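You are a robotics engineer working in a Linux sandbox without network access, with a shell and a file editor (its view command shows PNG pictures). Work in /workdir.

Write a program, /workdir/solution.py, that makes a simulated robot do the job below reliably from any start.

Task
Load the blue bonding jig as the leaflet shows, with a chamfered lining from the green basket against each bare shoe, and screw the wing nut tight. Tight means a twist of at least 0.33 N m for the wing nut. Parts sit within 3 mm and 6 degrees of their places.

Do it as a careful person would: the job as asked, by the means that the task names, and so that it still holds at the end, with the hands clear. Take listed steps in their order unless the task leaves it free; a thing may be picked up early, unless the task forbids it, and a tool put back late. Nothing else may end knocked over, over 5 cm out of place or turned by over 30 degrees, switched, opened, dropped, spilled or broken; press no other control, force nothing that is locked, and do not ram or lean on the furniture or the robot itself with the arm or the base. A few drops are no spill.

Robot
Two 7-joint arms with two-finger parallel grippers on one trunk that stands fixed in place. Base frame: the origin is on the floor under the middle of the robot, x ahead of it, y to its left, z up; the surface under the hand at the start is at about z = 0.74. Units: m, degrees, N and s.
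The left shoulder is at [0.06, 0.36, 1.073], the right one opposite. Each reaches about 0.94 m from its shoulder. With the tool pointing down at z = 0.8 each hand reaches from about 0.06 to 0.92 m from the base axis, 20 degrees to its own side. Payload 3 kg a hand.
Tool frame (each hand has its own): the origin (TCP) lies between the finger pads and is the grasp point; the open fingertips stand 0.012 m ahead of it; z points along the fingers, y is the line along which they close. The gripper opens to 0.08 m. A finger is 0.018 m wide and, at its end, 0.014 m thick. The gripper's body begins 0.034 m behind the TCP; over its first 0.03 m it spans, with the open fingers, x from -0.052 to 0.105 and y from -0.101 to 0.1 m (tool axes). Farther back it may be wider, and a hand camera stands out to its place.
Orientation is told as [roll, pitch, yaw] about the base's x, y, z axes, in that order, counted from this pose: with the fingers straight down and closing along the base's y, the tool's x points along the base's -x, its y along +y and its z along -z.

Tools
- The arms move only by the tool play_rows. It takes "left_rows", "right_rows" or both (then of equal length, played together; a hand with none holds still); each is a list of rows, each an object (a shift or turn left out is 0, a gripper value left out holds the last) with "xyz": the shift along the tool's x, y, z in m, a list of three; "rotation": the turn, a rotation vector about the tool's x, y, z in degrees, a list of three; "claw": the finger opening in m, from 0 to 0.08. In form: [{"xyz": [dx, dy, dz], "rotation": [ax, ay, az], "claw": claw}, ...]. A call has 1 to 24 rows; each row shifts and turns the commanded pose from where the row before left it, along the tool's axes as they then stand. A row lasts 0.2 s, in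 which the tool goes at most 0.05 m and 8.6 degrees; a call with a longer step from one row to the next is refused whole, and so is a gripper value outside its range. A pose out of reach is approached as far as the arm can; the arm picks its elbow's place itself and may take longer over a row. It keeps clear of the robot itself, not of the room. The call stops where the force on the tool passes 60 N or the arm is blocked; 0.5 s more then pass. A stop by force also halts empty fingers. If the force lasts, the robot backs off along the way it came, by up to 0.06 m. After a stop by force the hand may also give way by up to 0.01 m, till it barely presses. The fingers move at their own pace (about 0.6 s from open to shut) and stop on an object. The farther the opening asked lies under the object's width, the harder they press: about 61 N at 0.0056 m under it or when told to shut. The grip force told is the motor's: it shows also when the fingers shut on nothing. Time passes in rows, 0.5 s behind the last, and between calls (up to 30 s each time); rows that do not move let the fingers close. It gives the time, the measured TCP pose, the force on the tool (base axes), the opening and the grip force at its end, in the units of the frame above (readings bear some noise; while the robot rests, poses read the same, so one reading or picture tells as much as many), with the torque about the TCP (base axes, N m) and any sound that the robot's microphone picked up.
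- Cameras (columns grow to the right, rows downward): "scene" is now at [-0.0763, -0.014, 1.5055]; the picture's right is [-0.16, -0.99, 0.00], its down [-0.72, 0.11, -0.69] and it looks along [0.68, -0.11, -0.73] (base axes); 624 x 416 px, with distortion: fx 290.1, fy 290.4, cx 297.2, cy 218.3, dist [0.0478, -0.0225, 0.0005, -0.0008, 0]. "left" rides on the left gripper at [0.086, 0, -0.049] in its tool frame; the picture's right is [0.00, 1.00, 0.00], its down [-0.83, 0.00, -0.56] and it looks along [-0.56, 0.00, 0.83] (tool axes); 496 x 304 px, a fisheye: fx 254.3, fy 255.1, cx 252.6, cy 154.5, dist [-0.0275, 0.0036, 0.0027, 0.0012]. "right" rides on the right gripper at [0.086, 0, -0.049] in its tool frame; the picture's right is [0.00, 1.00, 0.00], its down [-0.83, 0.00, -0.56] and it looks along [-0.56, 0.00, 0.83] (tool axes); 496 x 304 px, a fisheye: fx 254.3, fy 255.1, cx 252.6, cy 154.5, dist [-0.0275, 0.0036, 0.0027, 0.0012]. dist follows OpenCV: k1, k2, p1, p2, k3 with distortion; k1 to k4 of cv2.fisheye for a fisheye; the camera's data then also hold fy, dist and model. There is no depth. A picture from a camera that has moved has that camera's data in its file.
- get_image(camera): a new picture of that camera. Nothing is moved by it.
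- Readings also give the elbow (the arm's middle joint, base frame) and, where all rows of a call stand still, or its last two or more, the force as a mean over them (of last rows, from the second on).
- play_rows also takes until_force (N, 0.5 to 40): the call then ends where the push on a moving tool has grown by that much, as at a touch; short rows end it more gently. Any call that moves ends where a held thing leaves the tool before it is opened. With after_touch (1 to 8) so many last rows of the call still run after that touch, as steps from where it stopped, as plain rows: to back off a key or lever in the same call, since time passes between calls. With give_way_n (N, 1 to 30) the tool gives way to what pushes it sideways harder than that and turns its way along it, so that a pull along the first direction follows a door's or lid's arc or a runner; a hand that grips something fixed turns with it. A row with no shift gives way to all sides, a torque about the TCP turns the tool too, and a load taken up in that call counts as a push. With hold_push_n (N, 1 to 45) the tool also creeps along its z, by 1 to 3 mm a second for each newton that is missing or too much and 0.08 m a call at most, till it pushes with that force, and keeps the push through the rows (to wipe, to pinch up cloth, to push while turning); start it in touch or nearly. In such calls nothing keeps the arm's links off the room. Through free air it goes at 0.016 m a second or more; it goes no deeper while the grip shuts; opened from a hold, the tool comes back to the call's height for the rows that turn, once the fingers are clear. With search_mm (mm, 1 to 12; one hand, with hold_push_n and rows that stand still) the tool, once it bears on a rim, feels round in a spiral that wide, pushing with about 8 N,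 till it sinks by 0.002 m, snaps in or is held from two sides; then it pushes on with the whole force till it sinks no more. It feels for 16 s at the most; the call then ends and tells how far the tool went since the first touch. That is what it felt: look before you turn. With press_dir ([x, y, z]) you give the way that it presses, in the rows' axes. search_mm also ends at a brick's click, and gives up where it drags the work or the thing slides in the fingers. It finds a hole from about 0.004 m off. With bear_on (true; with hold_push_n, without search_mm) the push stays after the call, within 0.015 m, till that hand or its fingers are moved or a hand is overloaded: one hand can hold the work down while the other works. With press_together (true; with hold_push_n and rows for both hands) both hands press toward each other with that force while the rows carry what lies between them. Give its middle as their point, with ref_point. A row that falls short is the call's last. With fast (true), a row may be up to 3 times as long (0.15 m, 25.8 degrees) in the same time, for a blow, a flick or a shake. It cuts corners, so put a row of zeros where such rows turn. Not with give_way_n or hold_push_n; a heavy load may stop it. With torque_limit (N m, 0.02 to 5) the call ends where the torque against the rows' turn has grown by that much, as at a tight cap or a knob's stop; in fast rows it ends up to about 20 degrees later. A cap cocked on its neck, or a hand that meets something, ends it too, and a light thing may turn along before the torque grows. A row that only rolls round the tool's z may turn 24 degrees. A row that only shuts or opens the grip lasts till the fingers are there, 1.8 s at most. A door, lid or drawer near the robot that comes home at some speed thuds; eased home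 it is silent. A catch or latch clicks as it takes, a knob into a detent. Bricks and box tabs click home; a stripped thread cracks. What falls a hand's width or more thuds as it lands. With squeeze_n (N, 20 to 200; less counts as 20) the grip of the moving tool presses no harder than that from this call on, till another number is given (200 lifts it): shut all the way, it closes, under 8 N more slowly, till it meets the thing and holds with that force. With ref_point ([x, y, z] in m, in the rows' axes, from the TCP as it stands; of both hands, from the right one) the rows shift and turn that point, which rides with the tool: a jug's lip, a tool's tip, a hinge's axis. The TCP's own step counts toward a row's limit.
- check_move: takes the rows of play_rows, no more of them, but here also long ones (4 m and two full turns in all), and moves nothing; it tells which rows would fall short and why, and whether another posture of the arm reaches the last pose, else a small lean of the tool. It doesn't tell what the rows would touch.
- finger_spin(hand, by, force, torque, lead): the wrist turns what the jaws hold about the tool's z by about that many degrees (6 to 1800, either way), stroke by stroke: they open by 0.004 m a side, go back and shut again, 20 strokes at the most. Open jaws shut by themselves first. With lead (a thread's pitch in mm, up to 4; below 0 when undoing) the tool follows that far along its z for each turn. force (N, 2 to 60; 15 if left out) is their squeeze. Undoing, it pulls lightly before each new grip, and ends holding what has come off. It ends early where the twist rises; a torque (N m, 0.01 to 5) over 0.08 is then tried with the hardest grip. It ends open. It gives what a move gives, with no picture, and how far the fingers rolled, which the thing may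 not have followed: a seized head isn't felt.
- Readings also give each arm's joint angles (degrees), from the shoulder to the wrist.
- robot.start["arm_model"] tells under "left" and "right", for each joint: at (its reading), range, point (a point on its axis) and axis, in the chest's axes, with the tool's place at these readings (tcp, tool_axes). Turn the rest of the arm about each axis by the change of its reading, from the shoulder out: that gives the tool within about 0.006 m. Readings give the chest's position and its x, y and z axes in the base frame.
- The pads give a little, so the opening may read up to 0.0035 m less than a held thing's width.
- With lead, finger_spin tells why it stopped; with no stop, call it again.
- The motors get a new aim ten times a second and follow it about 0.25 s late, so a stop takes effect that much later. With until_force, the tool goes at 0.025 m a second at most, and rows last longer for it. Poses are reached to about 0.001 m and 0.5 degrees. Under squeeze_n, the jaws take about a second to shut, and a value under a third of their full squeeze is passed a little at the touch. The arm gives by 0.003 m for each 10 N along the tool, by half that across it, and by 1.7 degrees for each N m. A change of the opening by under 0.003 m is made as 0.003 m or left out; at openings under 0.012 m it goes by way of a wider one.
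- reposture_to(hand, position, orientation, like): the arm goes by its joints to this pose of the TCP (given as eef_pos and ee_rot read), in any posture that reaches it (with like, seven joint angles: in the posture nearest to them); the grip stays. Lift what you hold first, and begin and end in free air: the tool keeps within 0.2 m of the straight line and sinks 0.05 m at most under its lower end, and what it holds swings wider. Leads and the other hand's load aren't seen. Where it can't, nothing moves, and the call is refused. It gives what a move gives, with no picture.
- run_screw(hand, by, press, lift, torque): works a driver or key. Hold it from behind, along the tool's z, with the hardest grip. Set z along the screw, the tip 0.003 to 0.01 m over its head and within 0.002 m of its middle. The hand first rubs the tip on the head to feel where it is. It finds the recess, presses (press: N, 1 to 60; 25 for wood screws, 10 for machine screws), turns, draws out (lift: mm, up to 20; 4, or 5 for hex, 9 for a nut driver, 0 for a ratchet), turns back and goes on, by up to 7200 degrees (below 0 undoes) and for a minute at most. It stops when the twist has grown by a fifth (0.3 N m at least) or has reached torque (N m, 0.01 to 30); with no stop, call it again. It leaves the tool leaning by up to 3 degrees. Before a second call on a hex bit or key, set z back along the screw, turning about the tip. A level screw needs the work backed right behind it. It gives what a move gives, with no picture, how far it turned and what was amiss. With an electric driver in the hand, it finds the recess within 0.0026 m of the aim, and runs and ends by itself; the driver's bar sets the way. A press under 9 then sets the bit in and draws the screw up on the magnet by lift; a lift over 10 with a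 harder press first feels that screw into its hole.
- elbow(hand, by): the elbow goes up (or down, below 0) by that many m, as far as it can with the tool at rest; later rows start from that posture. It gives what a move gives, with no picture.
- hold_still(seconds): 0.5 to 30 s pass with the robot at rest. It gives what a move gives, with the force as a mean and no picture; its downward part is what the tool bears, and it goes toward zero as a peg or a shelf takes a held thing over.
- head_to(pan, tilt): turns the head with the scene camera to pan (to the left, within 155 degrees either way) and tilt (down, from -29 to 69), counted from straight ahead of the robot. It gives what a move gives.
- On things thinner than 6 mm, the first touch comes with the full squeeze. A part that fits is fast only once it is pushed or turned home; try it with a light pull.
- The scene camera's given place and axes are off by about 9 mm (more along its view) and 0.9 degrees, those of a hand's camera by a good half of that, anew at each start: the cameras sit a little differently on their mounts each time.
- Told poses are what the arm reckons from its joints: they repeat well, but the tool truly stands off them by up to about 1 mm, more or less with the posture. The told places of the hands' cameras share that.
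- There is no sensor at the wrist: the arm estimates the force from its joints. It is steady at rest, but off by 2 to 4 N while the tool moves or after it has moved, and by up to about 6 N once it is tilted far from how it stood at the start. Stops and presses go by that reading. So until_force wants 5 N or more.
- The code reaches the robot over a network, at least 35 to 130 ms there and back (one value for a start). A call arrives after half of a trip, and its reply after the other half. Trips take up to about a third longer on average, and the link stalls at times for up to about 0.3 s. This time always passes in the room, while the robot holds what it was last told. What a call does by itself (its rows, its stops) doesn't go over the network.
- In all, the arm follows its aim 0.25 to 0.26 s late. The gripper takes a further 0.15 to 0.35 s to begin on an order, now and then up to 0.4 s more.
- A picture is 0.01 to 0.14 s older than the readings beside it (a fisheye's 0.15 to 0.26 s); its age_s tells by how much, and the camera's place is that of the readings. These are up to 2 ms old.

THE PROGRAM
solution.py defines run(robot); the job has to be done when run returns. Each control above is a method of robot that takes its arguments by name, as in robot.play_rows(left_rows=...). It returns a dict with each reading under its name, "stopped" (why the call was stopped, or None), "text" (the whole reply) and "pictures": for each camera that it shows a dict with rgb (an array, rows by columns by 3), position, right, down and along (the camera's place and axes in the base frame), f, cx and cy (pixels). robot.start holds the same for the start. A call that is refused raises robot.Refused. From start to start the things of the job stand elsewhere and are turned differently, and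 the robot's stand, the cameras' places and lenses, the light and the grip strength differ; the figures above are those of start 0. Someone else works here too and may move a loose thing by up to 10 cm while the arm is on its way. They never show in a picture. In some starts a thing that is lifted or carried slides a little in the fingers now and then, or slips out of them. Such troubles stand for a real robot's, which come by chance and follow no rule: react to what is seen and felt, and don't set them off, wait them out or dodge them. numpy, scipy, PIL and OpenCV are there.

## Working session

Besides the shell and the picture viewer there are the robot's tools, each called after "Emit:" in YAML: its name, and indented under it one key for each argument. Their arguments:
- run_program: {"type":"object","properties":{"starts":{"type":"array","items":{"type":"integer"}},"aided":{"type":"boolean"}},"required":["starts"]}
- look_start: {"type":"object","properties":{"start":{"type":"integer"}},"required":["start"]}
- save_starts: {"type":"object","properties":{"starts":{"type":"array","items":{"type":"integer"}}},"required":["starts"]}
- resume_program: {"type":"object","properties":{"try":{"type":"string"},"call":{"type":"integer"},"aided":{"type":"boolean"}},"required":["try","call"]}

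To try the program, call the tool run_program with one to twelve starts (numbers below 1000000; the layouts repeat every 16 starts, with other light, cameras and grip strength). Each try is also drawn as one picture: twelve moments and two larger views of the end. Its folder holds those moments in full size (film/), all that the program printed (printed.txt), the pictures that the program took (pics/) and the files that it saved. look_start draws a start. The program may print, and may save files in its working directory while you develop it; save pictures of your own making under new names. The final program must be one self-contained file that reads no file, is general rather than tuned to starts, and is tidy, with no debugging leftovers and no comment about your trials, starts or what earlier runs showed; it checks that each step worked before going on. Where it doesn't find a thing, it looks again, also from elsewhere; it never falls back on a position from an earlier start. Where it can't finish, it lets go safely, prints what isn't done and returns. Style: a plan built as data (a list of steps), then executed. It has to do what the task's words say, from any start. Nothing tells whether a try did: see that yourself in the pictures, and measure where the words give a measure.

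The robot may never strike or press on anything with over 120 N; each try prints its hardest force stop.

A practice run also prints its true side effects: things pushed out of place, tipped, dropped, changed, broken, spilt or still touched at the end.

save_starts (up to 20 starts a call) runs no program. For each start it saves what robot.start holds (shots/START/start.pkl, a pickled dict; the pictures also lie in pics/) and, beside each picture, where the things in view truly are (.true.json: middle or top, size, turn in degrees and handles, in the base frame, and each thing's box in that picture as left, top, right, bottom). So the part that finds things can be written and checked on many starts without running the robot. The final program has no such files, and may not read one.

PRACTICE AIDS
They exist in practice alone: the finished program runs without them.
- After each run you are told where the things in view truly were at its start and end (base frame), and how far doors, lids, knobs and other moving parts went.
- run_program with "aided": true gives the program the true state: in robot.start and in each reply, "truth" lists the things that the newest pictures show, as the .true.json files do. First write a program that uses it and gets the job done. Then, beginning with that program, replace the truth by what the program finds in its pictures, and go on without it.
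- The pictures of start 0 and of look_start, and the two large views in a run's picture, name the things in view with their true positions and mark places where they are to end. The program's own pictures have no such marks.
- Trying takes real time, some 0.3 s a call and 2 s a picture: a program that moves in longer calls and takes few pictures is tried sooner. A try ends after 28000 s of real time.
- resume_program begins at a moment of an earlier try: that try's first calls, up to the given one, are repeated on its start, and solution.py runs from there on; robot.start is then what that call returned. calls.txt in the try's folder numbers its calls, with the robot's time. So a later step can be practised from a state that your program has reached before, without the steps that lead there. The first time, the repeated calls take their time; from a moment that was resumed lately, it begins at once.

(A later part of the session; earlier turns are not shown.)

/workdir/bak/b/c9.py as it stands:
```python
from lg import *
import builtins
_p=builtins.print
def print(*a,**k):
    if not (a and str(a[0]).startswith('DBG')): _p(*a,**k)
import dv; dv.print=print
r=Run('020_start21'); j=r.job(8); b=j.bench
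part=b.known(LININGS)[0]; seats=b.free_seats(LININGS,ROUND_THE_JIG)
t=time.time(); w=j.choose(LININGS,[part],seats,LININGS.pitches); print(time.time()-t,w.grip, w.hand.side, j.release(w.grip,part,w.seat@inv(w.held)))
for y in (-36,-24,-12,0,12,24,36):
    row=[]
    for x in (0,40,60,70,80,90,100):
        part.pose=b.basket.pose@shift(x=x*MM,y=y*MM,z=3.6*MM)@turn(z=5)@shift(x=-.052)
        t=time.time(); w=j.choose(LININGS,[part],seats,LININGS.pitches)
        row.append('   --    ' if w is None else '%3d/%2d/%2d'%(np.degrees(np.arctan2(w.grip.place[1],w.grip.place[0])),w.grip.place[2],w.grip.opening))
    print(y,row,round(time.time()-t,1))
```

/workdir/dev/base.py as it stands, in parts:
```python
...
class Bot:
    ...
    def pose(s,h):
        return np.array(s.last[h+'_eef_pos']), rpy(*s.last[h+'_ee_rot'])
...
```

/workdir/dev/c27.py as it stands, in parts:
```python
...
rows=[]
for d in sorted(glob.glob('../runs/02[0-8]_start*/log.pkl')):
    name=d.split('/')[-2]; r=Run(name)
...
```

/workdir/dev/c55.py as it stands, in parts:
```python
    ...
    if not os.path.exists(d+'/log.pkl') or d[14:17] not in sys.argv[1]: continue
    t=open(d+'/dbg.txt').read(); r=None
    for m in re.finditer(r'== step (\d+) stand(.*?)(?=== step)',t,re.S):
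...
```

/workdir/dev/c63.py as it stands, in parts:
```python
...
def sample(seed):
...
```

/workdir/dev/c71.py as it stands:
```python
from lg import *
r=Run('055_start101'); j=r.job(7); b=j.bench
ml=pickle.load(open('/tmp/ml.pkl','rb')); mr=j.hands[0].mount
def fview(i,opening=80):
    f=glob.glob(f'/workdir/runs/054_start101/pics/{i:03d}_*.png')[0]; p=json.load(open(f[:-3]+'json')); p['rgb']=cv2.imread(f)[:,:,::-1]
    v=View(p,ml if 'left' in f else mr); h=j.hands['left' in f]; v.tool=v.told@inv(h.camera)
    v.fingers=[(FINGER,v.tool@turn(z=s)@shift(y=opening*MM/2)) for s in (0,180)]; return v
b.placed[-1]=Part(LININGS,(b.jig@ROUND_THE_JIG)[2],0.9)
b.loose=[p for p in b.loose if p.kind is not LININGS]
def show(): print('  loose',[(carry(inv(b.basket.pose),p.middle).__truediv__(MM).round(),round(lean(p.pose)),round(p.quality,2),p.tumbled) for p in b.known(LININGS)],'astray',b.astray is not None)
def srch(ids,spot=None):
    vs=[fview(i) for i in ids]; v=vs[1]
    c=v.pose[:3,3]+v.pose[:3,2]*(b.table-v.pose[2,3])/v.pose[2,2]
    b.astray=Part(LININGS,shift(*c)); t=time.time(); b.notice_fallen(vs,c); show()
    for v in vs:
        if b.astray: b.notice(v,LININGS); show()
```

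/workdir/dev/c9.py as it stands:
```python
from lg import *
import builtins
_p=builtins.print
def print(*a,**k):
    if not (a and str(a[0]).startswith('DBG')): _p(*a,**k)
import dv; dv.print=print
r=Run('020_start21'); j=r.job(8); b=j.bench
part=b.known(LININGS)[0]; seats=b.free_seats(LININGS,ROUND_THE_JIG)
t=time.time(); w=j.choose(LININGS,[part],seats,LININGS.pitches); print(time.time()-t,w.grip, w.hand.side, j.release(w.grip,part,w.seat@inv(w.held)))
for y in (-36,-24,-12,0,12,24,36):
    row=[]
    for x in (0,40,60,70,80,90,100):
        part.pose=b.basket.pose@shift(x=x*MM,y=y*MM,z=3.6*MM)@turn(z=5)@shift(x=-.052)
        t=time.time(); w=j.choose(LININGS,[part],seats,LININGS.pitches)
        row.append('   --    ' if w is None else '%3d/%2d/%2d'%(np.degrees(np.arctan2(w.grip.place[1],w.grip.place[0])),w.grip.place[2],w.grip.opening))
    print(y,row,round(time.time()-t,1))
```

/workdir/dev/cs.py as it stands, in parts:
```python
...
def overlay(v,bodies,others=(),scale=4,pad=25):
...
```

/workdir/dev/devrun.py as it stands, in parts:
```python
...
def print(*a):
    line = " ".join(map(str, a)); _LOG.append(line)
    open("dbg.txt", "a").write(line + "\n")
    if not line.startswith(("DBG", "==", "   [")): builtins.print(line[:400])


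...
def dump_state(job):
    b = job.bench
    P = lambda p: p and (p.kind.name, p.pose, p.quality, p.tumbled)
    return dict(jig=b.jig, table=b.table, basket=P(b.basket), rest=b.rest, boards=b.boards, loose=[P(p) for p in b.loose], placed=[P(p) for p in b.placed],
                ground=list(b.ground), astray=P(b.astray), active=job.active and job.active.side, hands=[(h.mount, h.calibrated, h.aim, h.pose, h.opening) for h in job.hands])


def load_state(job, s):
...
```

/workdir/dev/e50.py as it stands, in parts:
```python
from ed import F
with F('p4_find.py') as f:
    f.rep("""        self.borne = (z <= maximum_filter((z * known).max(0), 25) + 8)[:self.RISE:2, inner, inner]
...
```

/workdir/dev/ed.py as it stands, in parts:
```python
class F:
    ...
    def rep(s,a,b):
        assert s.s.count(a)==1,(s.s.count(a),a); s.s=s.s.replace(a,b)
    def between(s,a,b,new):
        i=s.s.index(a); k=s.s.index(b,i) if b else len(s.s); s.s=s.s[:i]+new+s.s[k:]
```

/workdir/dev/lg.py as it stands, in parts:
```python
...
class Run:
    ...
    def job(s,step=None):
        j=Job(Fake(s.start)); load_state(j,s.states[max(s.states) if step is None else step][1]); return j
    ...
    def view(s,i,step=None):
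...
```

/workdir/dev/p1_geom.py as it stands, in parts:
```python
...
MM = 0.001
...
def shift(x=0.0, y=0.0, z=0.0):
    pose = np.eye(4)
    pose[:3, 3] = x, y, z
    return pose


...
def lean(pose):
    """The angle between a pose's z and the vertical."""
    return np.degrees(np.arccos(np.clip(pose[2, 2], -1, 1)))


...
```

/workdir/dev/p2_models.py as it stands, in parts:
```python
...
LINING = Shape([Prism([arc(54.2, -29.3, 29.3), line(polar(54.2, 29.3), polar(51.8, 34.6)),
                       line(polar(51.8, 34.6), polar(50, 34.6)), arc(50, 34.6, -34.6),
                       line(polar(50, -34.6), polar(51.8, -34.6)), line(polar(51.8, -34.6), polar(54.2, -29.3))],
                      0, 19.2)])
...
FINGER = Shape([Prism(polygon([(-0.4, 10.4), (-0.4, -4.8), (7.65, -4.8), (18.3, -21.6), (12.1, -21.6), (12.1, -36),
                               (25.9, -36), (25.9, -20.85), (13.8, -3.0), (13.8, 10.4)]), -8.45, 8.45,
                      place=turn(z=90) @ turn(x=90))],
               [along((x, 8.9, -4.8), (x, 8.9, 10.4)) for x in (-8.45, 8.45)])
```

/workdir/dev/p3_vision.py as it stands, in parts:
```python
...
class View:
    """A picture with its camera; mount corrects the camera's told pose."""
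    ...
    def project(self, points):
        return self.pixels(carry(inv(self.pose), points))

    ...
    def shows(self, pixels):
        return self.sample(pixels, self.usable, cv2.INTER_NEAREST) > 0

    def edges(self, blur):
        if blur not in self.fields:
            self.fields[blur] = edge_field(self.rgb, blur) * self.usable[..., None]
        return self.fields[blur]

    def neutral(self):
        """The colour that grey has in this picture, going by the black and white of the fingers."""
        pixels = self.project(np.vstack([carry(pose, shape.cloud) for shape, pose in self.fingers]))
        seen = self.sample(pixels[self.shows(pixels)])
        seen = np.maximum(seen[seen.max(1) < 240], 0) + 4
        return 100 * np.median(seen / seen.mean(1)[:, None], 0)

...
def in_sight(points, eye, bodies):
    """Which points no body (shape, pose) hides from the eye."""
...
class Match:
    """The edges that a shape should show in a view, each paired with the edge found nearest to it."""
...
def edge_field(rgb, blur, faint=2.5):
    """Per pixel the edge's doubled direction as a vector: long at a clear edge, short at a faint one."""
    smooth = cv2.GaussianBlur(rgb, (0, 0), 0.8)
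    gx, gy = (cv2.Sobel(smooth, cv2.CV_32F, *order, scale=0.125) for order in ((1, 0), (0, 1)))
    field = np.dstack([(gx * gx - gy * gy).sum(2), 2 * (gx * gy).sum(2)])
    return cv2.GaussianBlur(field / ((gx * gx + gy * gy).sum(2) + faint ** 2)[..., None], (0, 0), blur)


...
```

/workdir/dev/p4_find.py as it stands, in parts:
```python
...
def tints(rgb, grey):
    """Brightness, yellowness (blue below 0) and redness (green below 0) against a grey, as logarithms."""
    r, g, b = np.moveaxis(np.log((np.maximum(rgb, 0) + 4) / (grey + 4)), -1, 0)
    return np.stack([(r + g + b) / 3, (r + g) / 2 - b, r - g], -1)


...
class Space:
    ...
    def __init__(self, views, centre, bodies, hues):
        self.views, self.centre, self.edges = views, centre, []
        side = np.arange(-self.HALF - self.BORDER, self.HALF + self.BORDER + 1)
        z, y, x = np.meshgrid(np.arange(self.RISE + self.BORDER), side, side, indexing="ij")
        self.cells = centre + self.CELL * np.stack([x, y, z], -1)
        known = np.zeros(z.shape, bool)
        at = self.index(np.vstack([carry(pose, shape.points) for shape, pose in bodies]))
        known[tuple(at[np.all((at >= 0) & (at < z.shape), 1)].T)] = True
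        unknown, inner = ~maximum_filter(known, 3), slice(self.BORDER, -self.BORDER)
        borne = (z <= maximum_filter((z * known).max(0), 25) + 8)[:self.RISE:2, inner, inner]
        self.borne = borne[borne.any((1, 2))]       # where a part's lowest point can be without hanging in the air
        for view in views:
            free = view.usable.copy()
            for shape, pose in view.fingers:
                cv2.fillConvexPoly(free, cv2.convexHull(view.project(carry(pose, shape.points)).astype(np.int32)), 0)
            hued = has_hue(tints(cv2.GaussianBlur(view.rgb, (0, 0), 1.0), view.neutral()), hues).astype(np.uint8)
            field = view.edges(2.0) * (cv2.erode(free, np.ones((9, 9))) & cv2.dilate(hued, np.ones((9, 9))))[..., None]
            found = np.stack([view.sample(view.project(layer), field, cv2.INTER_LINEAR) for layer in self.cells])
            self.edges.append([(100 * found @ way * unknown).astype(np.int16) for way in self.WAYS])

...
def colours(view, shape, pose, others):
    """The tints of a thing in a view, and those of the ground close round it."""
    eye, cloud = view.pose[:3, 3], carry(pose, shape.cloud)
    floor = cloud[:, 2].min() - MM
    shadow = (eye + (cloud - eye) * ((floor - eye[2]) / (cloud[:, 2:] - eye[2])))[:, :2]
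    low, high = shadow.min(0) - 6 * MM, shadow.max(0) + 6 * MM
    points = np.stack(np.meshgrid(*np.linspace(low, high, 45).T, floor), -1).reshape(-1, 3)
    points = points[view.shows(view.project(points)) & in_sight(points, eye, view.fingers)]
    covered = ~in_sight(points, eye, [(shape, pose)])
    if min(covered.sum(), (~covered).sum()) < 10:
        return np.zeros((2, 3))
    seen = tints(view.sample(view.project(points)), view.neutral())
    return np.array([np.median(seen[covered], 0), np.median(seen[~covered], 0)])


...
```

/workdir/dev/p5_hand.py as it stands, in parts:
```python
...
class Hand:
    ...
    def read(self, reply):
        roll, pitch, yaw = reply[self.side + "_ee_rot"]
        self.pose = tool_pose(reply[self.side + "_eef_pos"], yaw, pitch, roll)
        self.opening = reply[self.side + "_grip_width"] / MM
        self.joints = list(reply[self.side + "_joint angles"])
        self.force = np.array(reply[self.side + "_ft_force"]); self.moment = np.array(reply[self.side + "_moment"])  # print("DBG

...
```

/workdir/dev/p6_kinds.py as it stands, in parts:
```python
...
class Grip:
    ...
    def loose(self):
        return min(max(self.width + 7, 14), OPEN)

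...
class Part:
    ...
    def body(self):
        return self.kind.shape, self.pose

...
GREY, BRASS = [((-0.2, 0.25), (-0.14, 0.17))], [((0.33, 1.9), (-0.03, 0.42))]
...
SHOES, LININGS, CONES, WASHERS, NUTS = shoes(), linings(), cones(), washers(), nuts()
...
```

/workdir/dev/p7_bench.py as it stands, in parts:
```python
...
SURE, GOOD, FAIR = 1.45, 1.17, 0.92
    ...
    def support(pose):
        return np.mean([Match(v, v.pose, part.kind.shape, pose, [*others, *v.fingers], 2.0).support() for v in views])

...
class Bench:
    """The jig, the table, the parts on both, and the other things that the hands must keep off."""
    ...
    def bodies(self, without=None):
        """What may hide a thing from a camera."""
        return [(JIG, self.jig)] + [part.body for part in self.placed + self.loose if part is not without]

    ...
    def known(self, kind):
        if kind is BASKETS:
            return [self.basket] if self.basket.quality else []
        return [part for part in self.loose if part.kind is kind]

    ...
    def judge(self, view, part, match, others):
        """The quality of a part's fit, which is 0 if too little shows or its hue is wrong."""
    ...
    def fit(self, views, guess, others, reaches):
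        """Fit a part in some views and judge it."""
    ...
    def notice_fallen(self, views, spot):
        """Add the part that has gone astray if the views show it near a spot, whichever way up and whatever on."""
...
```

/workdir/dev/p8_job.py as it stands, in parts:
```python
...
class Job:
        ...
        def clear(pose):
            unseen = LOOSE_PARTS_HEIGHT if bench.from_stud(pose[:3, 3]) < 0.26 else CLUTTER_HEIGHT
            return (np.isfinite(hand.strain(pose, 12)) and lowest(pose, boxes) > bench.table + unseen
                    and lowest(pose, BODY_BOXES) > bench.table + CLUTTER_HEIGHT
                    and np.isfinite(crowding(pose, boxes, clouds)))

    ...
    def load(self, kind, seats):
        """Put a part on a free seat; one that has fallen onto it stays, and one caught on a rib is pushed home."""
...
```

View /workdir/v/a.png

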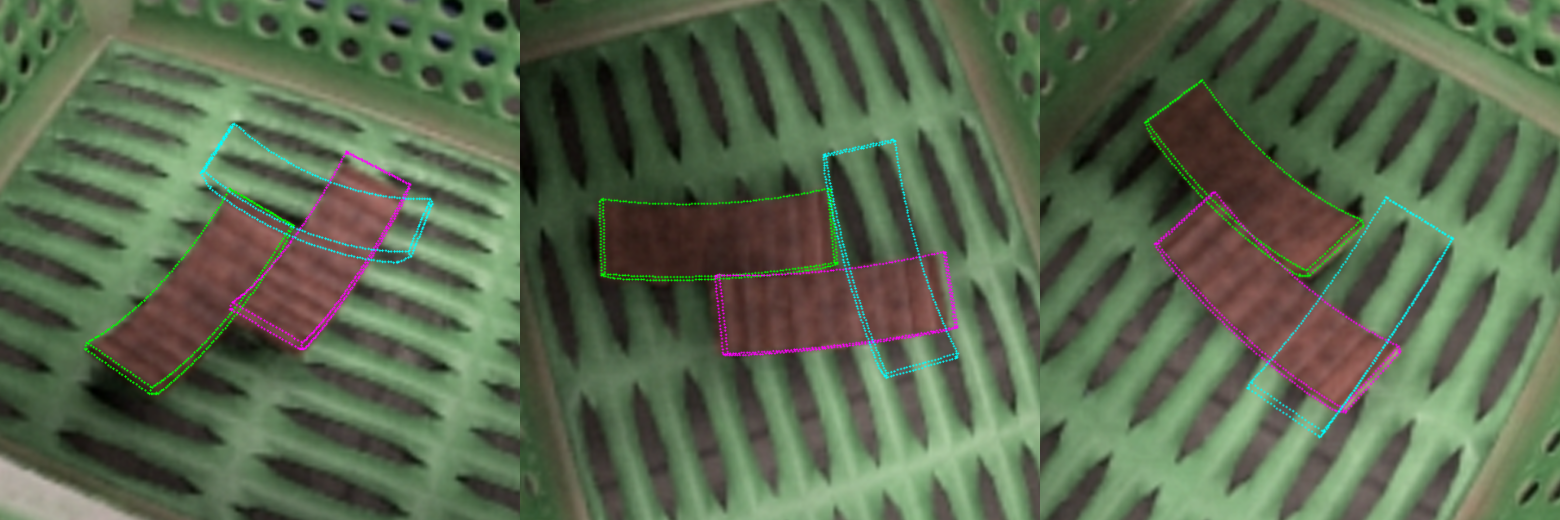

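```bash
cd /workdir/dev && grep -l "cases/" *.py; cat replay.py | head -60; grep -c "DBG fallen" ../runs/*/dbg.txt | grep -v ":0" | sed 's/..\/runs\///;s/\/dbg.txt//' | tr '\n' ' '; grep -B6 "DBG fallen" ../runs/050*/dbg.txt | head -24 | cut -c1-200
```

```text
cs.py
replay.py
"""replay.py RUN...: rerun a run's own program on its logged replies and store the inputs of held_in / notice_fallen."""
import sys,pickle,os,glob,copy
def replay(name):
    out=f'/workdir/dev/cases/{name}.pkl'
    if os.path.exists(out): return
    src=open(f'/workdir/runs/{name}/solution.py').read()
    import types
    mod=types.ModuleType('sol'); sys.modules['sol']=mod; g=mod.__dict__; exec(src,g)
    if g['RESUME']: return
    log=pickle.load(open(f'/workdir/runs/{name}/log.pkl','rb'))['log']
    class Robot:
        class Refused(Exception): pass
        n=0; start=g['unstrip'](log[0][2])
        def __getattr__(s,what):
            def call(**kw):
                s.n+=1; assert log[s.n][0]==what,(s.n,what,log[s.n][0]); return g['unstrip'](log[s.n][2])
            return call
    robot=Robot(); cases=dict(held=[],fallen=[]); jobs=[]
    look,held,fallen,init=g['Hand'].look,g['Bench'].held_in,g['Bench'].notice_fallen,g['Job'].__init__
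    def init2(s,r): init(s,r); jobs.append(s)
    def look2(s):
        v=look(s); v.rec=dict(i=robot.n,pic=log[robot.n][2]['pictures'][s.side],mount=s.mount,tool=v.tool,opening=s.opening,truth=log[robot.n][2].get('truth')); return v
    def held2(s,view,kind,grip):
        r=held(s,view,kind,grip); cases['held'].append((view.rec,kind.name,(grip.tips if hasattr(grip,'tips') else grip.pose@g['shift'](z=0.012),grip.width,grip.opening),r,g['dump_state'](jobs[0]))); return r
    def fallen2(s,views,spot,*a):
        if not cases['fallen'] or cases['fallen'][-1][0][0]['i']!=views[0].rec['i']: cases['fallen'].append(([v.rec for v in views],spot,g['dump_state'](jobs[0])))
        return fallen(s,views,spot,*a)
    g['Hand'].look,g['Bench'].held_in,g['Bench'].notice_fallen,g['Job'].__init__=look2,held2,fallen2,init2
    os.makedirs(f'/tmp/rp{os.getpid()}',exist_ok=True); os.chdir(f'/tmp/rp{os.getpid()}')
    g['builtins']=types.SimpleNamespace(print=lambda *a:None)
    g['run'](robot)
    print(name,robot.n,len(log)-1,g['_LOG'][-1][:60],len(cases['held']),len(cases['fallen']),flush=True)
    pickle.dump(cases,open(out,'wb'))
for n in sys.argv[1:]: replay(n)
026_start13:27 026_start3:9 027_start3:17 027_start4:11 027_start7:12 027_start9:23 028_start21:1 028_start23:1 028_start26:3 028_start31:2 028_start34:1 028_start37:2 028_start38:94 029_start2:53 029_start32:43 029_start38:45 029_start5:18 030_start39:5 030_start40:13 030_start42:2 030_start43:45 030_start44:2 030_start45:1 030_start46:1 030_start47:1 032_start39:33 032_start41:21 032_start43:23 032_start46:13 033_start46:14 034_start46:11 035_start39:21 036_start41:10 037_start41:2 038_start39:4 039_start49:1 039_start50:2 039_start51:3 039_start54:1 039_start55:1 039_start56:1 039_start58:1 039_start59:2 039_start60:1 043_start53:2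 043_start62:28 043_start63:2 043_start64:2 043_start67:1 045_start62:1 046_start69:1 046_start70:3 046_start71:1 046_start72:12 046_start73:9 046_start75:11 046_start76:3 048_start75:16 049_start67:10 049_start75:8 050_start78:6 050_start79:32 050_start80:24 051_start73:1 052_start83:1 053_start85:2 053_start86:1 053_start87:1 053_start89:1 053_start90:3 053_start91:1 055_start101:3 ../runs/050_start78/dbg.txt-Trouble: the right hand has no clear way.
../runs/050_start78/dbg.txt-   [83] picture
../runs/050_start78/dbg.txt-DBG survey [0.5 0.2 0.7] [('shoe', 1.73), ('shoe', 1.8), ('shoe', 1.6), ('clamp ring', 1.68), ('washer', 1.99), ('wing nut', 1.81), ('spreader cone', 1.56)]
../runs/050_start78/dbg.txt-   [85] picture
../runs/050_start78/dbg.txt-   [87] picture
../runs/050_start78/dbg.txt-   [89] picture
../runs/050_start78/dbg.txt:DBG fallen 1.60 [592. 224. 751.] 91; 1.59 [592. 223. 751.] 89; 1.28 [594. 235. 748.] 87;
--
../runs/050_start78/dbg.txt-Trouble: no hand can bring the lining to its seat.
../runs/050_start78/dbg.txt-   [100] picture
../runs/050_start78/dbg.txt-DBG survey [0.5 0.2 0.7] [('shoe', 1.73), ('shoe', 1.8), ('shoe', 1.6), ('clamp ring', 1.68), ('washer', 1.99), ('wing nut', 1.81), ('spreader cone', 1.56)]
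../runs/050_start78/dbg.txt-   [102] picture
../runs/050_start78/dbg.txt-   [104] picture
../runs/050_start78/dbg.txt-   [106] picture
../runs/050_start78/dbg.txt:DBG fallen 1.67 [569. 227. 750.] 91; 1.66 [569. 227. 750.] 89; 0.00 [578. 235. 751.] 3;
--
../runs/050_start78/dbg.txt-Trouble: no hand can bring the lining to its seat.
../runs/050_start78/dbg.txt-   [116] picture
../runs/050_start78/dbg.txt-DBG survey [0.5 0.2 0.7] [('shoe', 1.73), ('shoe', 1.8), ('shoe', 1.6), ('clamp ring', 1.68), ('washer', 1.99), ('wing nut', 1.81), ('spreader cone', 1.56)]
../runs/050_start78/dbg.txt-   [118] picture
../runs/050_start78/dbg.txt-   [120] picture
../runs/050_start78/dbg.txt-   [122] picture
../runs/050_start78/dbg.txt:DBG fallen 1.69 [540. 222. 750.] 91; 1.68 [540. 222. 750.] 89; 1.65 [540. 222. 750.] 92;
--
```

```bash
cd /workdir/dev && cat t3.py; cat t13.py; cat t9.py | head -50; sed -n '38,72p' p3_vision.py; cat ed.py
```

```text
RESUME = None
def run(robot):
    import pickle, time, traceback
    np.set_printoptions(precision=2, suppress=True, linewidth=170, legacy="1.25")
    rec, states, first = Recorder(robot), {}, 0
    try:
        if RESUME:
            old = pickle.load(open(f"/workdir/runs/{RESUME[0]}/log.pkl", "rb")); first = RESUME[1]
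            rec.n = old["states"][first][0]; rec.log = old["log"][:rec.n + 1]; rec.start = unstrip(rec.log[0][2]); states = {k: v for k, v in old["states"].items() if k < first}
        job = Job(rec)
        if RESUME: load_state(job, old["states"][first][1])
        if first == 99: first = max(states)
        result = "ALL DONE"
        for i, (words, *step) in list(enumerate(PLAN))[first:]:
            states[i] = rec.n, dump_state(job)
            print("== step", i, words, "call", rec.n, "cpu", round(time.process_time()))
            if not job.carry_out(*step):
                result = "NOT DONE " + words; break
        states[99] = rec.n, dump_state(job)
        job.withdraw()
    except Exception:
        print(traceback.format_exc()); result = "CRASH " + traceback.format_exc()[-300:]
    finally:
        pickle.dump(dict(log=rec.log, states=states), open("log.pkl", "wb"))
    print(result)


RESUME = None
def run(robot):
    import pickle, time, traceback
    np.set_printoptions(precision=1, suppress=True, linewidth=170, legacy="1.25")
    rec, states = Recorder(robot), {}
    try:
        job = Job(rec); b = job.bench
        job.get_bearings(); job.take_stock()
        for _ in range(2): job.carry_out("load", LININGS, ROUND_THE_JIG)
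        rng = np.random.default_rng(int(b.jig[0, 3] * 1e5)); home = b.basket.pose
        room = job.make_room
        def make_room(p, seats):
            states[rec.n] = rec.n, dump_state(job)
            print("ROOM", rec.n, "lean", round(lean(p.pose)), "up", round(p.pose[2, 0]), carry(inv(b.basket.pose), p.middle) / MM, "basket", as_six(inv(home) @ b.basket.pose)[[0, 1, 5]])
            room(p, seats)
        job.make_room = make_room
        carry_to, drops = job.carry_to, [0]
        def dropping(way, height):
            if drops[0] >= 3: return carry_to(way, height)
            drops[0] += 1; h = way.hand
            print("TOOK at", carry(inv(b.basket.pose), way.part.middle) / MM, "basket", as_six(inv(home) @ b.basket.pose)[[0, 1, 5]])
            sx, sy = rng.choice([-1, 1], 2)
            spot = carry(b.basket.pose, (sx * 0.100, sy * 0.058, 0.112))
            goal = tool_pose(spot, h.bearing(spot) - 55 * h.sign + rng.uniform(-40, 40), 0, rng.choice([0, 25]))
            goal = shift(*(spot - carry(goal @ way.held, LINING.middle))[:2], 0) @ goal
            job.travel(h, goal, carry(way.held, LINING.points))
            b.astray.pose = h.pose @ way.held; h.grip(way.grip.width + 20); job.holding = False; job.way = None
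            raise Trouble("DROP")
        job.carry_to = dropping
        for _ in range(2):
            if job.carry_out("load", LININGS, ROUND_THE_JIG): print("DONE"); break
    except Exception:
        print(traceback.format_exc()[-380:])
    finally:
        states[99] = rec.n, dump_state(job)
        pickle.dump(dict(log=rec.log, states=states), open("log.pkl", "wb"))


RESUME = None
DROPS = range(2, 10)
def run(robot):
    import pickle, time, traceback
    np.set_printoptions(precision=2, suppress=True, linewidth=170, legacy="1.25")
    rec, states, first = Recorder(robot), {}, 0
    try:
        if RESUME:
            old = pickle.load(open(f"/workdir/runs/{RESUME[0]}/log.pkl", "rb")); first = RESUME[1]
            rec.n = old["states"][first][0]; rec.log = old["log"][:rec.n + 1]; rec.start = unstrip(rec.log[0][2]); states = {k: v for k, v in old["states"].items() if k < first}
        job = Job(rec)
        if RESUME: load_state(job, old["states"][first][1])
        if first == 99: first = max(states)
        result = "ALL DONE"
        rng = np.random.default_rng(int(abs(robot.start["left_eef_pos"][0]) * 1e4 + robot.start["pictures"]["left"]["f"] * 100))
        plain, drops = job.carry_to, set()
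        def carry_to(way, height):
            b, h = job.bench, way.hand
            if height != 30 and len(b.placed) not in drops and len(b.placed) in DROPS:
                drops.add(len(b.placed))
                real, got = h.move, []
                h.move = lambda *goals, **kw: got.extend(goals)
                load = carry(way.held, way.part.kind.shape.points)
                job.travel(h, raised(way.seat @ inv(way.held), height), load=load)
                h.move = real
                poses = [h.aim]
                for g in got: poses += h.path(poses[-1], g, LOADED_STRIDE) + [g]
                h.play(poses[1:rng.integers(5, 9)])
                boxes = np.concatenate([hand_boxes(way.grip.loose, 0), [[load.min(0), load.max(0)]]])
                for _ in range(60):
                    x = rng.uniform(-1, 1, 3) * (12 if way.part.kind is RINGS else 50)
                    pose = h.aim @ nudge([*rng.uniform(-20, 20, 2), -10, *x])
                    if all(h.strain(p) < 2 and lowest(p, boxes) > b.table + 0.03 and np.isfinite(crowding(p, boxes, b.clouds(margin=5.0))) for p in h.path(h.aim, pose, 10)):
                        h.move(pose); break
                print("DBG DROP", way.part.kind.name, "at", as_six(inv(b.jig) @ h.aim)[:3], "lean", round(lean(h.aim @ way.held)))
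                h.grip(way.grip.loose); h.move(raised(h.aim, 40)); h.grip(way.grip.width - 8)
                job.check_hold(way)
            plain(way, height)
        job.carry_to = carry_to
        for i, (words, *step) in list(enumerate(PLAN))[first:]:
            states[i] = rec.n, dump_state(job)
            print("== step", i, words, "call", rec.n, "cpu", round(time.process_time()))
            if not job.carry_out(*step):
                result = "NOT DONE " + words; break
        states[99] = rec.n, dump_state(job)
        job.withdraw()
    except Exception:
        print(traceback.format_exc()); result = "CRASH " + traceback.format_exc()[-300:]
            flat = np.stack([x * scale + 2 * p1 * x * y + p2 * (r2 + 2 * x * x),
                             y * scale + 2 * p2 * x * y + p1 * (r2 + 2 * y * y)], -1)
        return np.clip(flat * self.focal + self.centre, -9999, 9999)

    def project(self, points):
        return self.pixels(carry(inv(self.pose), points))

    def sample(self, pixels, image=None, method=cv2.INTER_CUBIC):
        image = self.rgb if image is None else image
        grid = pixels.astype(np.float32).reshape(len(pixels), -1, 2)
        return cv2.remap(image, grid, None, method).reshape(pixels.shape[:-1] + image.shape[2:])

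    def shows(self, pixels):
        return self.sample(pixels, self.usable, cv2.INTER_NEAREST) > 0

    def edges(self, blur):
        if blur not in self.fields:
            self.fields[blur] = edge_field(self.rgb, blur) * self.usable[..., None]
        return self.fields[blur]

    def neutral(self):
        """The colour that grey has in this picture, going by the black and white of the fingers."""
        pixels = self.project(np.vstack([carry(pose, shape.cloud) for shape, pose in self.fingers]))
        seen = self.sample(pixels[self.shows(pixels)])
        seen = np.maximum(seen[seen.max(1) < 240], 0) + 4
        return 100 * np.median(seen / seen.mean(1)[:, None], 0)

    def shows_well(self, point):
        """Whether a point is near and in the middle part of the picture, clear of the fingers."""
        across, down = self.project(point[None])[0] - self.centre
        return abs(across) < 170 and -115 < down < 55 and np.linalg.norm(point - self.pose[:3, 3]) < 0.35


SIGHT_STEPS = np.r_[np.arange(0.6, 8, 0.6), np.arange(8, 110, 1.5)] * MM

class F:
    def __init__(s,n): s.n='/workdir/dev/'+n; s.s=open(s.n).read()
    def __enter__(s): return s
    def __exit__(s,t,*a):
        if t is None: open(s.n,'w').write(s.s)
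    def rep(s,a,b):
        assert s.s.count(a)==1,(s.s.count(a),a); s.s=s.s.replace(a,b)
    def between(s,a,b,new):
        i=s.s.index(a); k=s.s.index(b,i) if b else len(s.s); s.s=s.s[:i]+new+s.s[k:]
```

```bash
cd /workdir/dev && cat > c76.py <<'E'
from lg import *
import re,dv
dv.print=lambda *a:None
out=[]
for f in sorted(glob.glob('/workdir/runs/0[345]*/dbg.txt')):
    name=f.split('/')[-2]; L=open(f).read().splitlines()
    if not any(l.startswith('DBG fallen') for l in L): continue
    try: r=Run(name)
    except Exception as e: print(name,e); continue
    kind=None; ids=[]; n=0; seen=[]
    for k,l in enumerate(L):
        m=re.match(r'\s+\[(\d+)\] picture',l)
        if m: ids.append(int(m[1])); continue
        if l.startswith('DBG again'): kind=LININGS if 'lining' in l else NUTS if 'nut' in l else None
        if l.startswith('DBG fallen') and len(ids)>=2 and kind:
            e=k
            while L[e+1:e+2] and L[e+1].startswith('DBG fallen'): e+=1
            m=re.match(r'DBG fallen ([\d.]+) \[([^\]]+)\] (\d+)',L[e])
            q,at=(float(m[1]),np.array(m[2].split(),float)*MM) if m else (0,np.zeros(3))
            ids=ids[-3:]
            if q>1.1 and any(np.linalg.norm(at-s)<0.004 for s in seen): ids=[]; continue
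            if q<1.1:
                n+=1
                if n>1: ids=[]; continue
            seen.append(at)
            step=max((s for s in r.states if r.states[s][0]<=ids[0]),key=lambda s:r.states[s][0],default=min(r.states,key=lambda s:r.states[s][0]))
            vs=[r.view(i,99 if 99 in r.states else None) for i in ids]; j=r.job(step); b=j.bench
            b.loose=[p for p in b.loose if p.kind is not kind or (np.linalg.norm(p.middle-at)>0.012 and b.fit(vs,p,b.bodies(without=p),(3,2)).quality>GOOD)]
            v=vs[-1]; c=v.pose[:3,3]+v.pose[:3,2]*(b.table-v.pose[2,3])/v.pose[2,2]
            b.astray=Part(kind,shift(*c))
            for v in vs: v.fields={}; v.rgb=v.rgb.astype(np.uint8); v.fingers=[p for _,p in v.fingers]
            out.append((name,ids,[v.__dict__ for v in vs],c,dump_state(j),q,at))
        ids=[]
pickle.dump(out,open('/tmp/fallen.pkl','wb')); print(len(out),sum(o[5]>GOOD for o in out),sum(o[4]['astray'][0]=='lining' for o in out))
E
export OMP_NUM_THREADS=1 OPENBLAS_NUM_THREADS=1; time python c76.py
```

```text
139 137 95
real	0m48.416s
user	0m46.109s
sys	0m1.300s
```

```bash
cd /workdir/dev && mkdir -p /tmp/old && cp p[0-9]*_*.py /tmp/old/ && cat > c77.py <<'E'
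import sys,glob,pickle,time
src=sys.argv[1]
for f in sorted(glob.glob(src+'/p[0-9]*_*.py')): exec(compile(open(f).read(),f,'exec'))
exec(open('/workdir/dev/devrun.py').read()); lines=[]
def print(*a): lines.append(a)
res=[]
for n,(name,ids,vd,c,state,q,at) in enumerate(pickle.load(open('/tmp/fallen.pkl','rb'))):
    if sys.argv[3:] and str(n) not in sys.argv[3:]: continue
    vs=[]
    for d in vd:
        v=View.__new__(View); v.__dict__=dict(d); v.rgb=v.rgb.astype(np.float32); v.fields={}; v.fingers=[(FINGER,p) for p in v.fingers]; vs.append(v)
    class J: bench=Bench(); hands=[]
    load_state(J,state); b=J.bench; before=list(b.loose); lines.clear(); t=time.time()
    b.notice_fallen(vs,c); new=[p for p in b.loose if p not in before]
    res.append((n,name,ids[0],state['astray'][0],len(lines),round(time.time()-t),new[0].quality if new else 0,new[0].middle/MM if new else np.zeros(3),lean(new[0].pose) if new else 0,q,at/MM))
    pickle.dump(res,open(sys.argv[2],'wb'))
E
python - <<'E'
from ed import F
with F('p4_find.py') as f:
    f.rep("""            field = view.edges(2.0) * (cv2.erode(free, np.ones((9, 9))) & cv2.dilate(hued, np.ones((9, 9))))[..., None]
""","""            field = view.edges(2.0) * cv2.dilate(hued, np.ones((9, 9)))[..., None]
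            if hues != GREY:
                field = (field + edge_field(np.dstack([20 * hued] * 3).astype(np.float32), 2.0)) / 2
            field *= cv2.erode(free, np.ones((9, 9)))[..., None]
""")
    f.rep('''"""The tints of a thing in a view, and those of the ground close round it."""''','''"""The tints of a thing in a view, and those of the ground close round it, leaving out others of its shape."""''')
    f.rep("""    points = points[view.shows(view.project(points)) & in_sight(points, eye, view.fingers)]
""","""    twins = [body for body in others if body[0] is shape]
    points = points[view.shows(view.project(points)) & in_sight(points, eye, view.fingers + twins)]
""")
E
export OMP_NUM_THREADS=1 OPENBLAS_NUM_THREADS=1
nohup python c77.py /tmp/old /tmp/res_old.pkl > /tmp/o_old.txt 2>&1 &
cat > c72.py <<'E'
exec(open('c71.py').read())
srch((260,262,264)); srch((260,262,264)); 
pickle.dump([(p.pose,p.quality,p.tumbled) for p in b.known(LININGS)],open('/tmp/L2.pkl','wb'))
srch((267,269,271))
b.loose=[p for p in b.loose if p.kind is not LININGS]
srch((194,196,198)); srch((194,196,198)); 
pickle.dump([(p.pose,p.quality,p.tumbled) for p in b.known(LININGS)],open('/tmp/L1.pkl','wb'))
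srch((194,196,198))
E
time python c72.py
```

```text
DBG fallen 1.63 [612. 217. 754.] 89; 1.61 [588. 194. 755.] 91; 1.23 [609. 224. 763.] 89!;
  loose [(array([49., 24., 10.]), 90, np.float64(1.63), False)] astray False
DBG fallen 1.67 [587. 193. 757.] 90; 1.66 [588. 194. 755.] 91; 1.60 [587. 194. 755.] 88;
  loose [(array([49., 24., 10.]), 90, np.float64(1.63), False), (array([24.,  0., 12.]), 90, np.float64(1.67), True)] astray False
DBG fallen 0.00 [593. -37. 755.] 2!; 0.00 [595. -36. 755.] 1!; 0.00 [605. -32. 754.] 1!;
DBG fallen 0.51 [606.   1. 795.] 17; 0.00 [593. -37. 755.] 2!; 0.00 [595. -36. 755.] 1!;
DBG fallen 1.47 [591. -17. 784.] 36; 0.87 [591. -22. 780.] 36; 0.72 [593. -13. 788.] 38;
  loose [(array([49., 24., 10.]), 90, np.float64(1.63), False), (array([24.,  0., 12.]), 90, np.float64(1.67), True), (array([  27., -210.,   39.]), 36, np.float64(1.47), True)] astray False
DBG fallen 1.91 [626. 199. 753.] 89; 1.90 [626. 199. 753.] 91; 1.82 [594. 186. 753.] 92;
  loose [(array([63.,  6., 10.]), 90, np.float64(1.91), False)] astray False
DBG fallen 1.85 [594. 186. 753.] 92; 1.85 [594. 186. 753.] 91; 1.84 [594. 186. 753.] 88;
  loose [(array([63.,  6., 10.]), 90, np.float64(1.91), False), (array([31., -6., 10.]), 90, np.float64(1.85), False)] astray False
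DBG fallen 0.00 [610. 208. 775.] 2; 0.00 [616. 217. 764.] 3; 0.00 [617. 212. 762.] 2;
DBG fallen 1.15 [602. 193. 778.] 20; 1.06 [604. 200. 781.] 16!; 1.06 [603. 199. 783.] 11!;
DBG fallen 1.20 [613. 196. 779.] 42!; 1.17 [613. 196. 780.] 39!; 1.15 [585. 188. 781.] 40;
  loose [(array([63.,  6., 10.]), 90, np.float64(1.91), False), (array([31., -6., 10.]), 90, np.float64(1.85), False)] astray True
  loose [(array([63.,  6., 10.]), 90, np.float64(1.91), False), (array([31., -6., 10.]), 90, np.float64(1.85), False)] astray True
  loose [(array([63.,  6., 10.]), 90, np.float64(1.91), False), (array([31., -6., 10.]), 90, np.float64(1.85), False)] astray True
  loose [(array([63.,  6., 10.]), 90, np.float64(1.91), False), (array([31., -6., 10.]), 90, np.float64(1.85), False)] astray True
real	2m56.550s
user	2m54.958s
sys	0m0.759s
```

```bash
cd /workdir/dev && cat > c75.py <<'E'
exec(open('c71.py').read())
exec("def overlay"+open('cs.py').read().split("def overlay")[1])
b.loose+=[Part(LININGS,*p) for p in pickle.load(open('/tmp/L2.pkl','rb'))]
vs=[fview(i) for i in (267,269,271)]
srch((267,269,271))
P=b.loose.pop(); pickle.dump(P.pose,open('/tmp/P.pkl','wb'))
o=b.bodies()
for v in vs:
    m=Match(v,v.pose,LINING,P.pose,o+v.fingers,2.0); print(m.count,len(LINING.points),m.support(),colours(v,*P.body,o),b.judge(v,P,m,o))
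cv2.imwrite('/workdir/v/a.png',np.hstack([overlay(v,[P.body,b.placed[-1].body]) for v in vs]))
E
export OMP_NUM_THREADS=1 OPENBLAS_NUM_THREADS=1; time python c75.py
```

```text
DBG fallen 0.00 [593. -37. 755.] 2!; 0.00 [595. -36. 755.] 1!; 0.00 [605. -32. 754.] 1!;
DBG fallen 0.51 [606.   1. 795.] 17; 0.00 [593. -37. 755.] 2!; 0.00 [595. -36. 755.] 1!;
DBG fallen 1.47 [591. -17. 784.] 36; 0.87 [591. -22. 780.] 36; 0.72 [593. -13. 788.] 38;
  loose [(array([49., 24., 10.]), 90, np.float64(1.63), False), (array([24.,  0., 12.]), 90, np.float64(1.67), True), (array([  27., -210.,   39.]), 36, np.float64(1.47), True)] astray False
290 470 0.4517241379310345 [[0.02 0.07 0.07]
 [0.05 0.06 0.06]] 0.0
323 470 0.6160990712074303 [[ 0.17  0.21  0.1 ]
 [-0.17 -0.06  0.  ]] 1.4567535265560876
308 470 0.6103896103896104 [[-0.02  0.35  0.23]
 [-0.28 -0.06  0.01]] 1.4740433463992133
real	1m17.104s
user	1m16.052s
sys	0m0.343s
```

View /workdir/v/a.png

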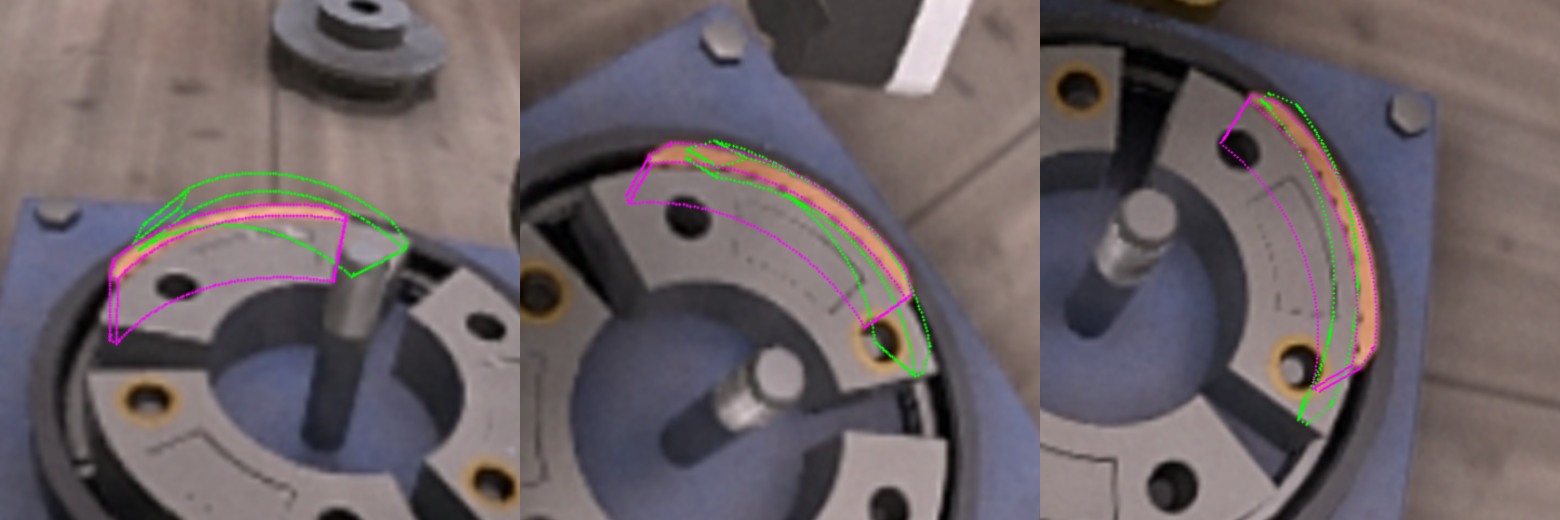

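```bash
cd /workdir/dev && python - <<'E'
from ed import F
with F('p4_find.py') as f:
    f.rep("""    twins = [body for body in others if body[0] is shape]
    points = points[view.shows(view.project(points)) & in_sight(points, eye, view.fingers + twins)]
""","""    points = points[view.shows(view.project(points)) & in_sight(points, eye, view.fingers)]
    points = points[in_sight(2 * points - eye, eye, [body for body in others if body[0] is shape])]
""")
E
cat > c72.py <<'E'
exec(open('c71.py').read())
keep=list(b.loose)
b.loose=keep+[Part(LININGS,*p) for p in pickle.load(open('/tmp/L2.pkl','rb'))]
srch((267,269,271)); srch((260,262,264))
b.loose=keep+[Part(LININGS,*p) for p in pickle.load(open('/tmp/L1.pkl','rb'))]
srch((194,196,198))
E
export OMP_NUM_THREADS=1 OPENBLAS_NUM_THREADS=1; time python c72.py | uniq;  nohup python c77.py /workdir/dev /tmp/res_new.pkl > /tmp/o_new.txt 2>&1 &
```

```text
DBG fallen 0.00 [593. -37. 755.] 2!; 0.00 [595. -36. 755.] 1!; 0.00 [605. -32. 754.] 1!;
DBG fallen 0.77 [598.  -9. 791.] 21; 0.00 [593. -37. 755.] 2!; 0.00 [595. -36. 755.] 1!;
DBG fallen 1.48 [591. -17. 784.] 36; 1.43 [593. -13. 788.] 38; 0.87 [591. -22. 780.] 36;
  loose [(array([49., 24., 10.]), 90, np.float64(1.63), False), (array([24.,  0., 12.]), 90, np.float64(1.67), True), (array([  27., -210.,   39.]), 36, np.float64(1.48), True)] astray False
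DBG fallen 0.00 [604. 186. 754.] 2; 0.00 [603. 196. 753.] 4; 0.00 [599. 188. 754.] 3;
DBG fallen 0.59 [607. 219. 768.] 119; 0.54 [605. 221. 769.] 124; 0.53 [605. 221. 769.] 56;
  loose [(array([49., 24., 10.]), 90, np.float64(1.63), False), (array([24.,  0., 12.]), 90, np.float64(1.67), True), (array([  27., -210.,   39.]), 36, np.float64(1.48), True)] astray True
DBG fallen 0.00 [610. 208. 775.] 2; 0.00 [616. 217. 764.] 3; 0.00 [617. 212. 762.] 2;
DBG fallen 0.43 [594. 196. 777.] 58; 0.00 [610. 208. 775.] 2; 0.00 [616. 217. 764.] 3;
  loose [(array([63.,  6., 10.]), 90, np.float64(1.91), False), (array([31., -6., 10.]), 90, np.float64(1.85), False)] astray True
real	3m3.095s
user	3m1.494s
sys	0m0.525s
```

```bash
cd /workdir/dev && pkill -f "c77.py /workdir/dev"; python - <<'E'
from ed import F
with F('p4_find.py') as f:
    f.between("    points = points[in_sight(2 * points","\n\ndef refine_in_all","""    covered = ~in_sight(points, eye, [(shape, pose)])
    free = in_sight(2 * points - eye, eye, [body for body in others if body[0] is shape])
    thing, ground = points[free & covered], points[free & ~covered]
    if min(len(thing), len(ground)) < 10 or len(thing) < 0.4 * covered.sum():
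        return np.zeros((2, 3))
    return np.array([np.median(tints(view.sample(view.project(p)), view.neutral()), 0) for p in (thing, ground)])
""")
E
sed -n '/^def colours/,/^def refine_in/p' p4_find.py
cat > c72.py <<'E'
exec(open('c71.py').read())
keep=list(b.loose)
b.loose=keep+[Part(LININGS,*p) for p in pickle.load(open('/tmp/L2.pkl','rb'))]
srch((267,269,271))
E
export OMP_NUM_THREADS=1 OPENBLAS_NUM_THREADS=1; time python c72.py | uniq
```

```text
def colours(view, shape, pose, others):
    """The tints of a thing in a view, and those of the ground close round it, leaving out others of its shape."""
    eye, cloud = view.pose[:3, 3], carry(pose, shape.cloud)
    floor = cloud[:, 2].min() - MM
    shadow = (eye + (cloud - eye) * ((floor - eye[2]) / (cloud[:, 2:] - eye[2])))[:, :2]
    low, high = shadow.min(0) - 6 * MM, shadow.max(0) + 6 * MM
    points = np.stack(np.meshgrid(*np.linspace(low, high, 45).T, floor), -1).reshape(-1, 3)
    points = points[view.shows(view.project(points)) & in_sight(points, eye, view.fingers)]
    covered = ~in_sight(points, eye, [(shape, pose)])
    free = in_sight(2 * points - eye, eye, [body for body in others if body[0] is shape])
    thing, ground = points[free & covered], points[free & ~covered]
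    if min(len(thing), len(ground)) < 10 or len(thing) < 0.4 * covered.sum():
        return np.zeros((2, 3))
    return np.array([np.median(tints(view.sample(view.project(p)), view.neutral()), 0) for p in (thing, ground)])


def refine_in_all(views, shape, pose, others, spread, reaches):
DBG fallen 0.00 [593. -37. 755.] 2!; 0.00 [595. -36. 755.] 1!; 0.00 [605. -32. 754.] 1!;
  loose [(array([49., 24., 10.]), 90, np.float64(1.63), False), (array([24.,  0., 12.]), 90, np.float64(1.67), True)] astray True
real	1m13.361s
user	1m12.670s
sys	0m0.176s
```

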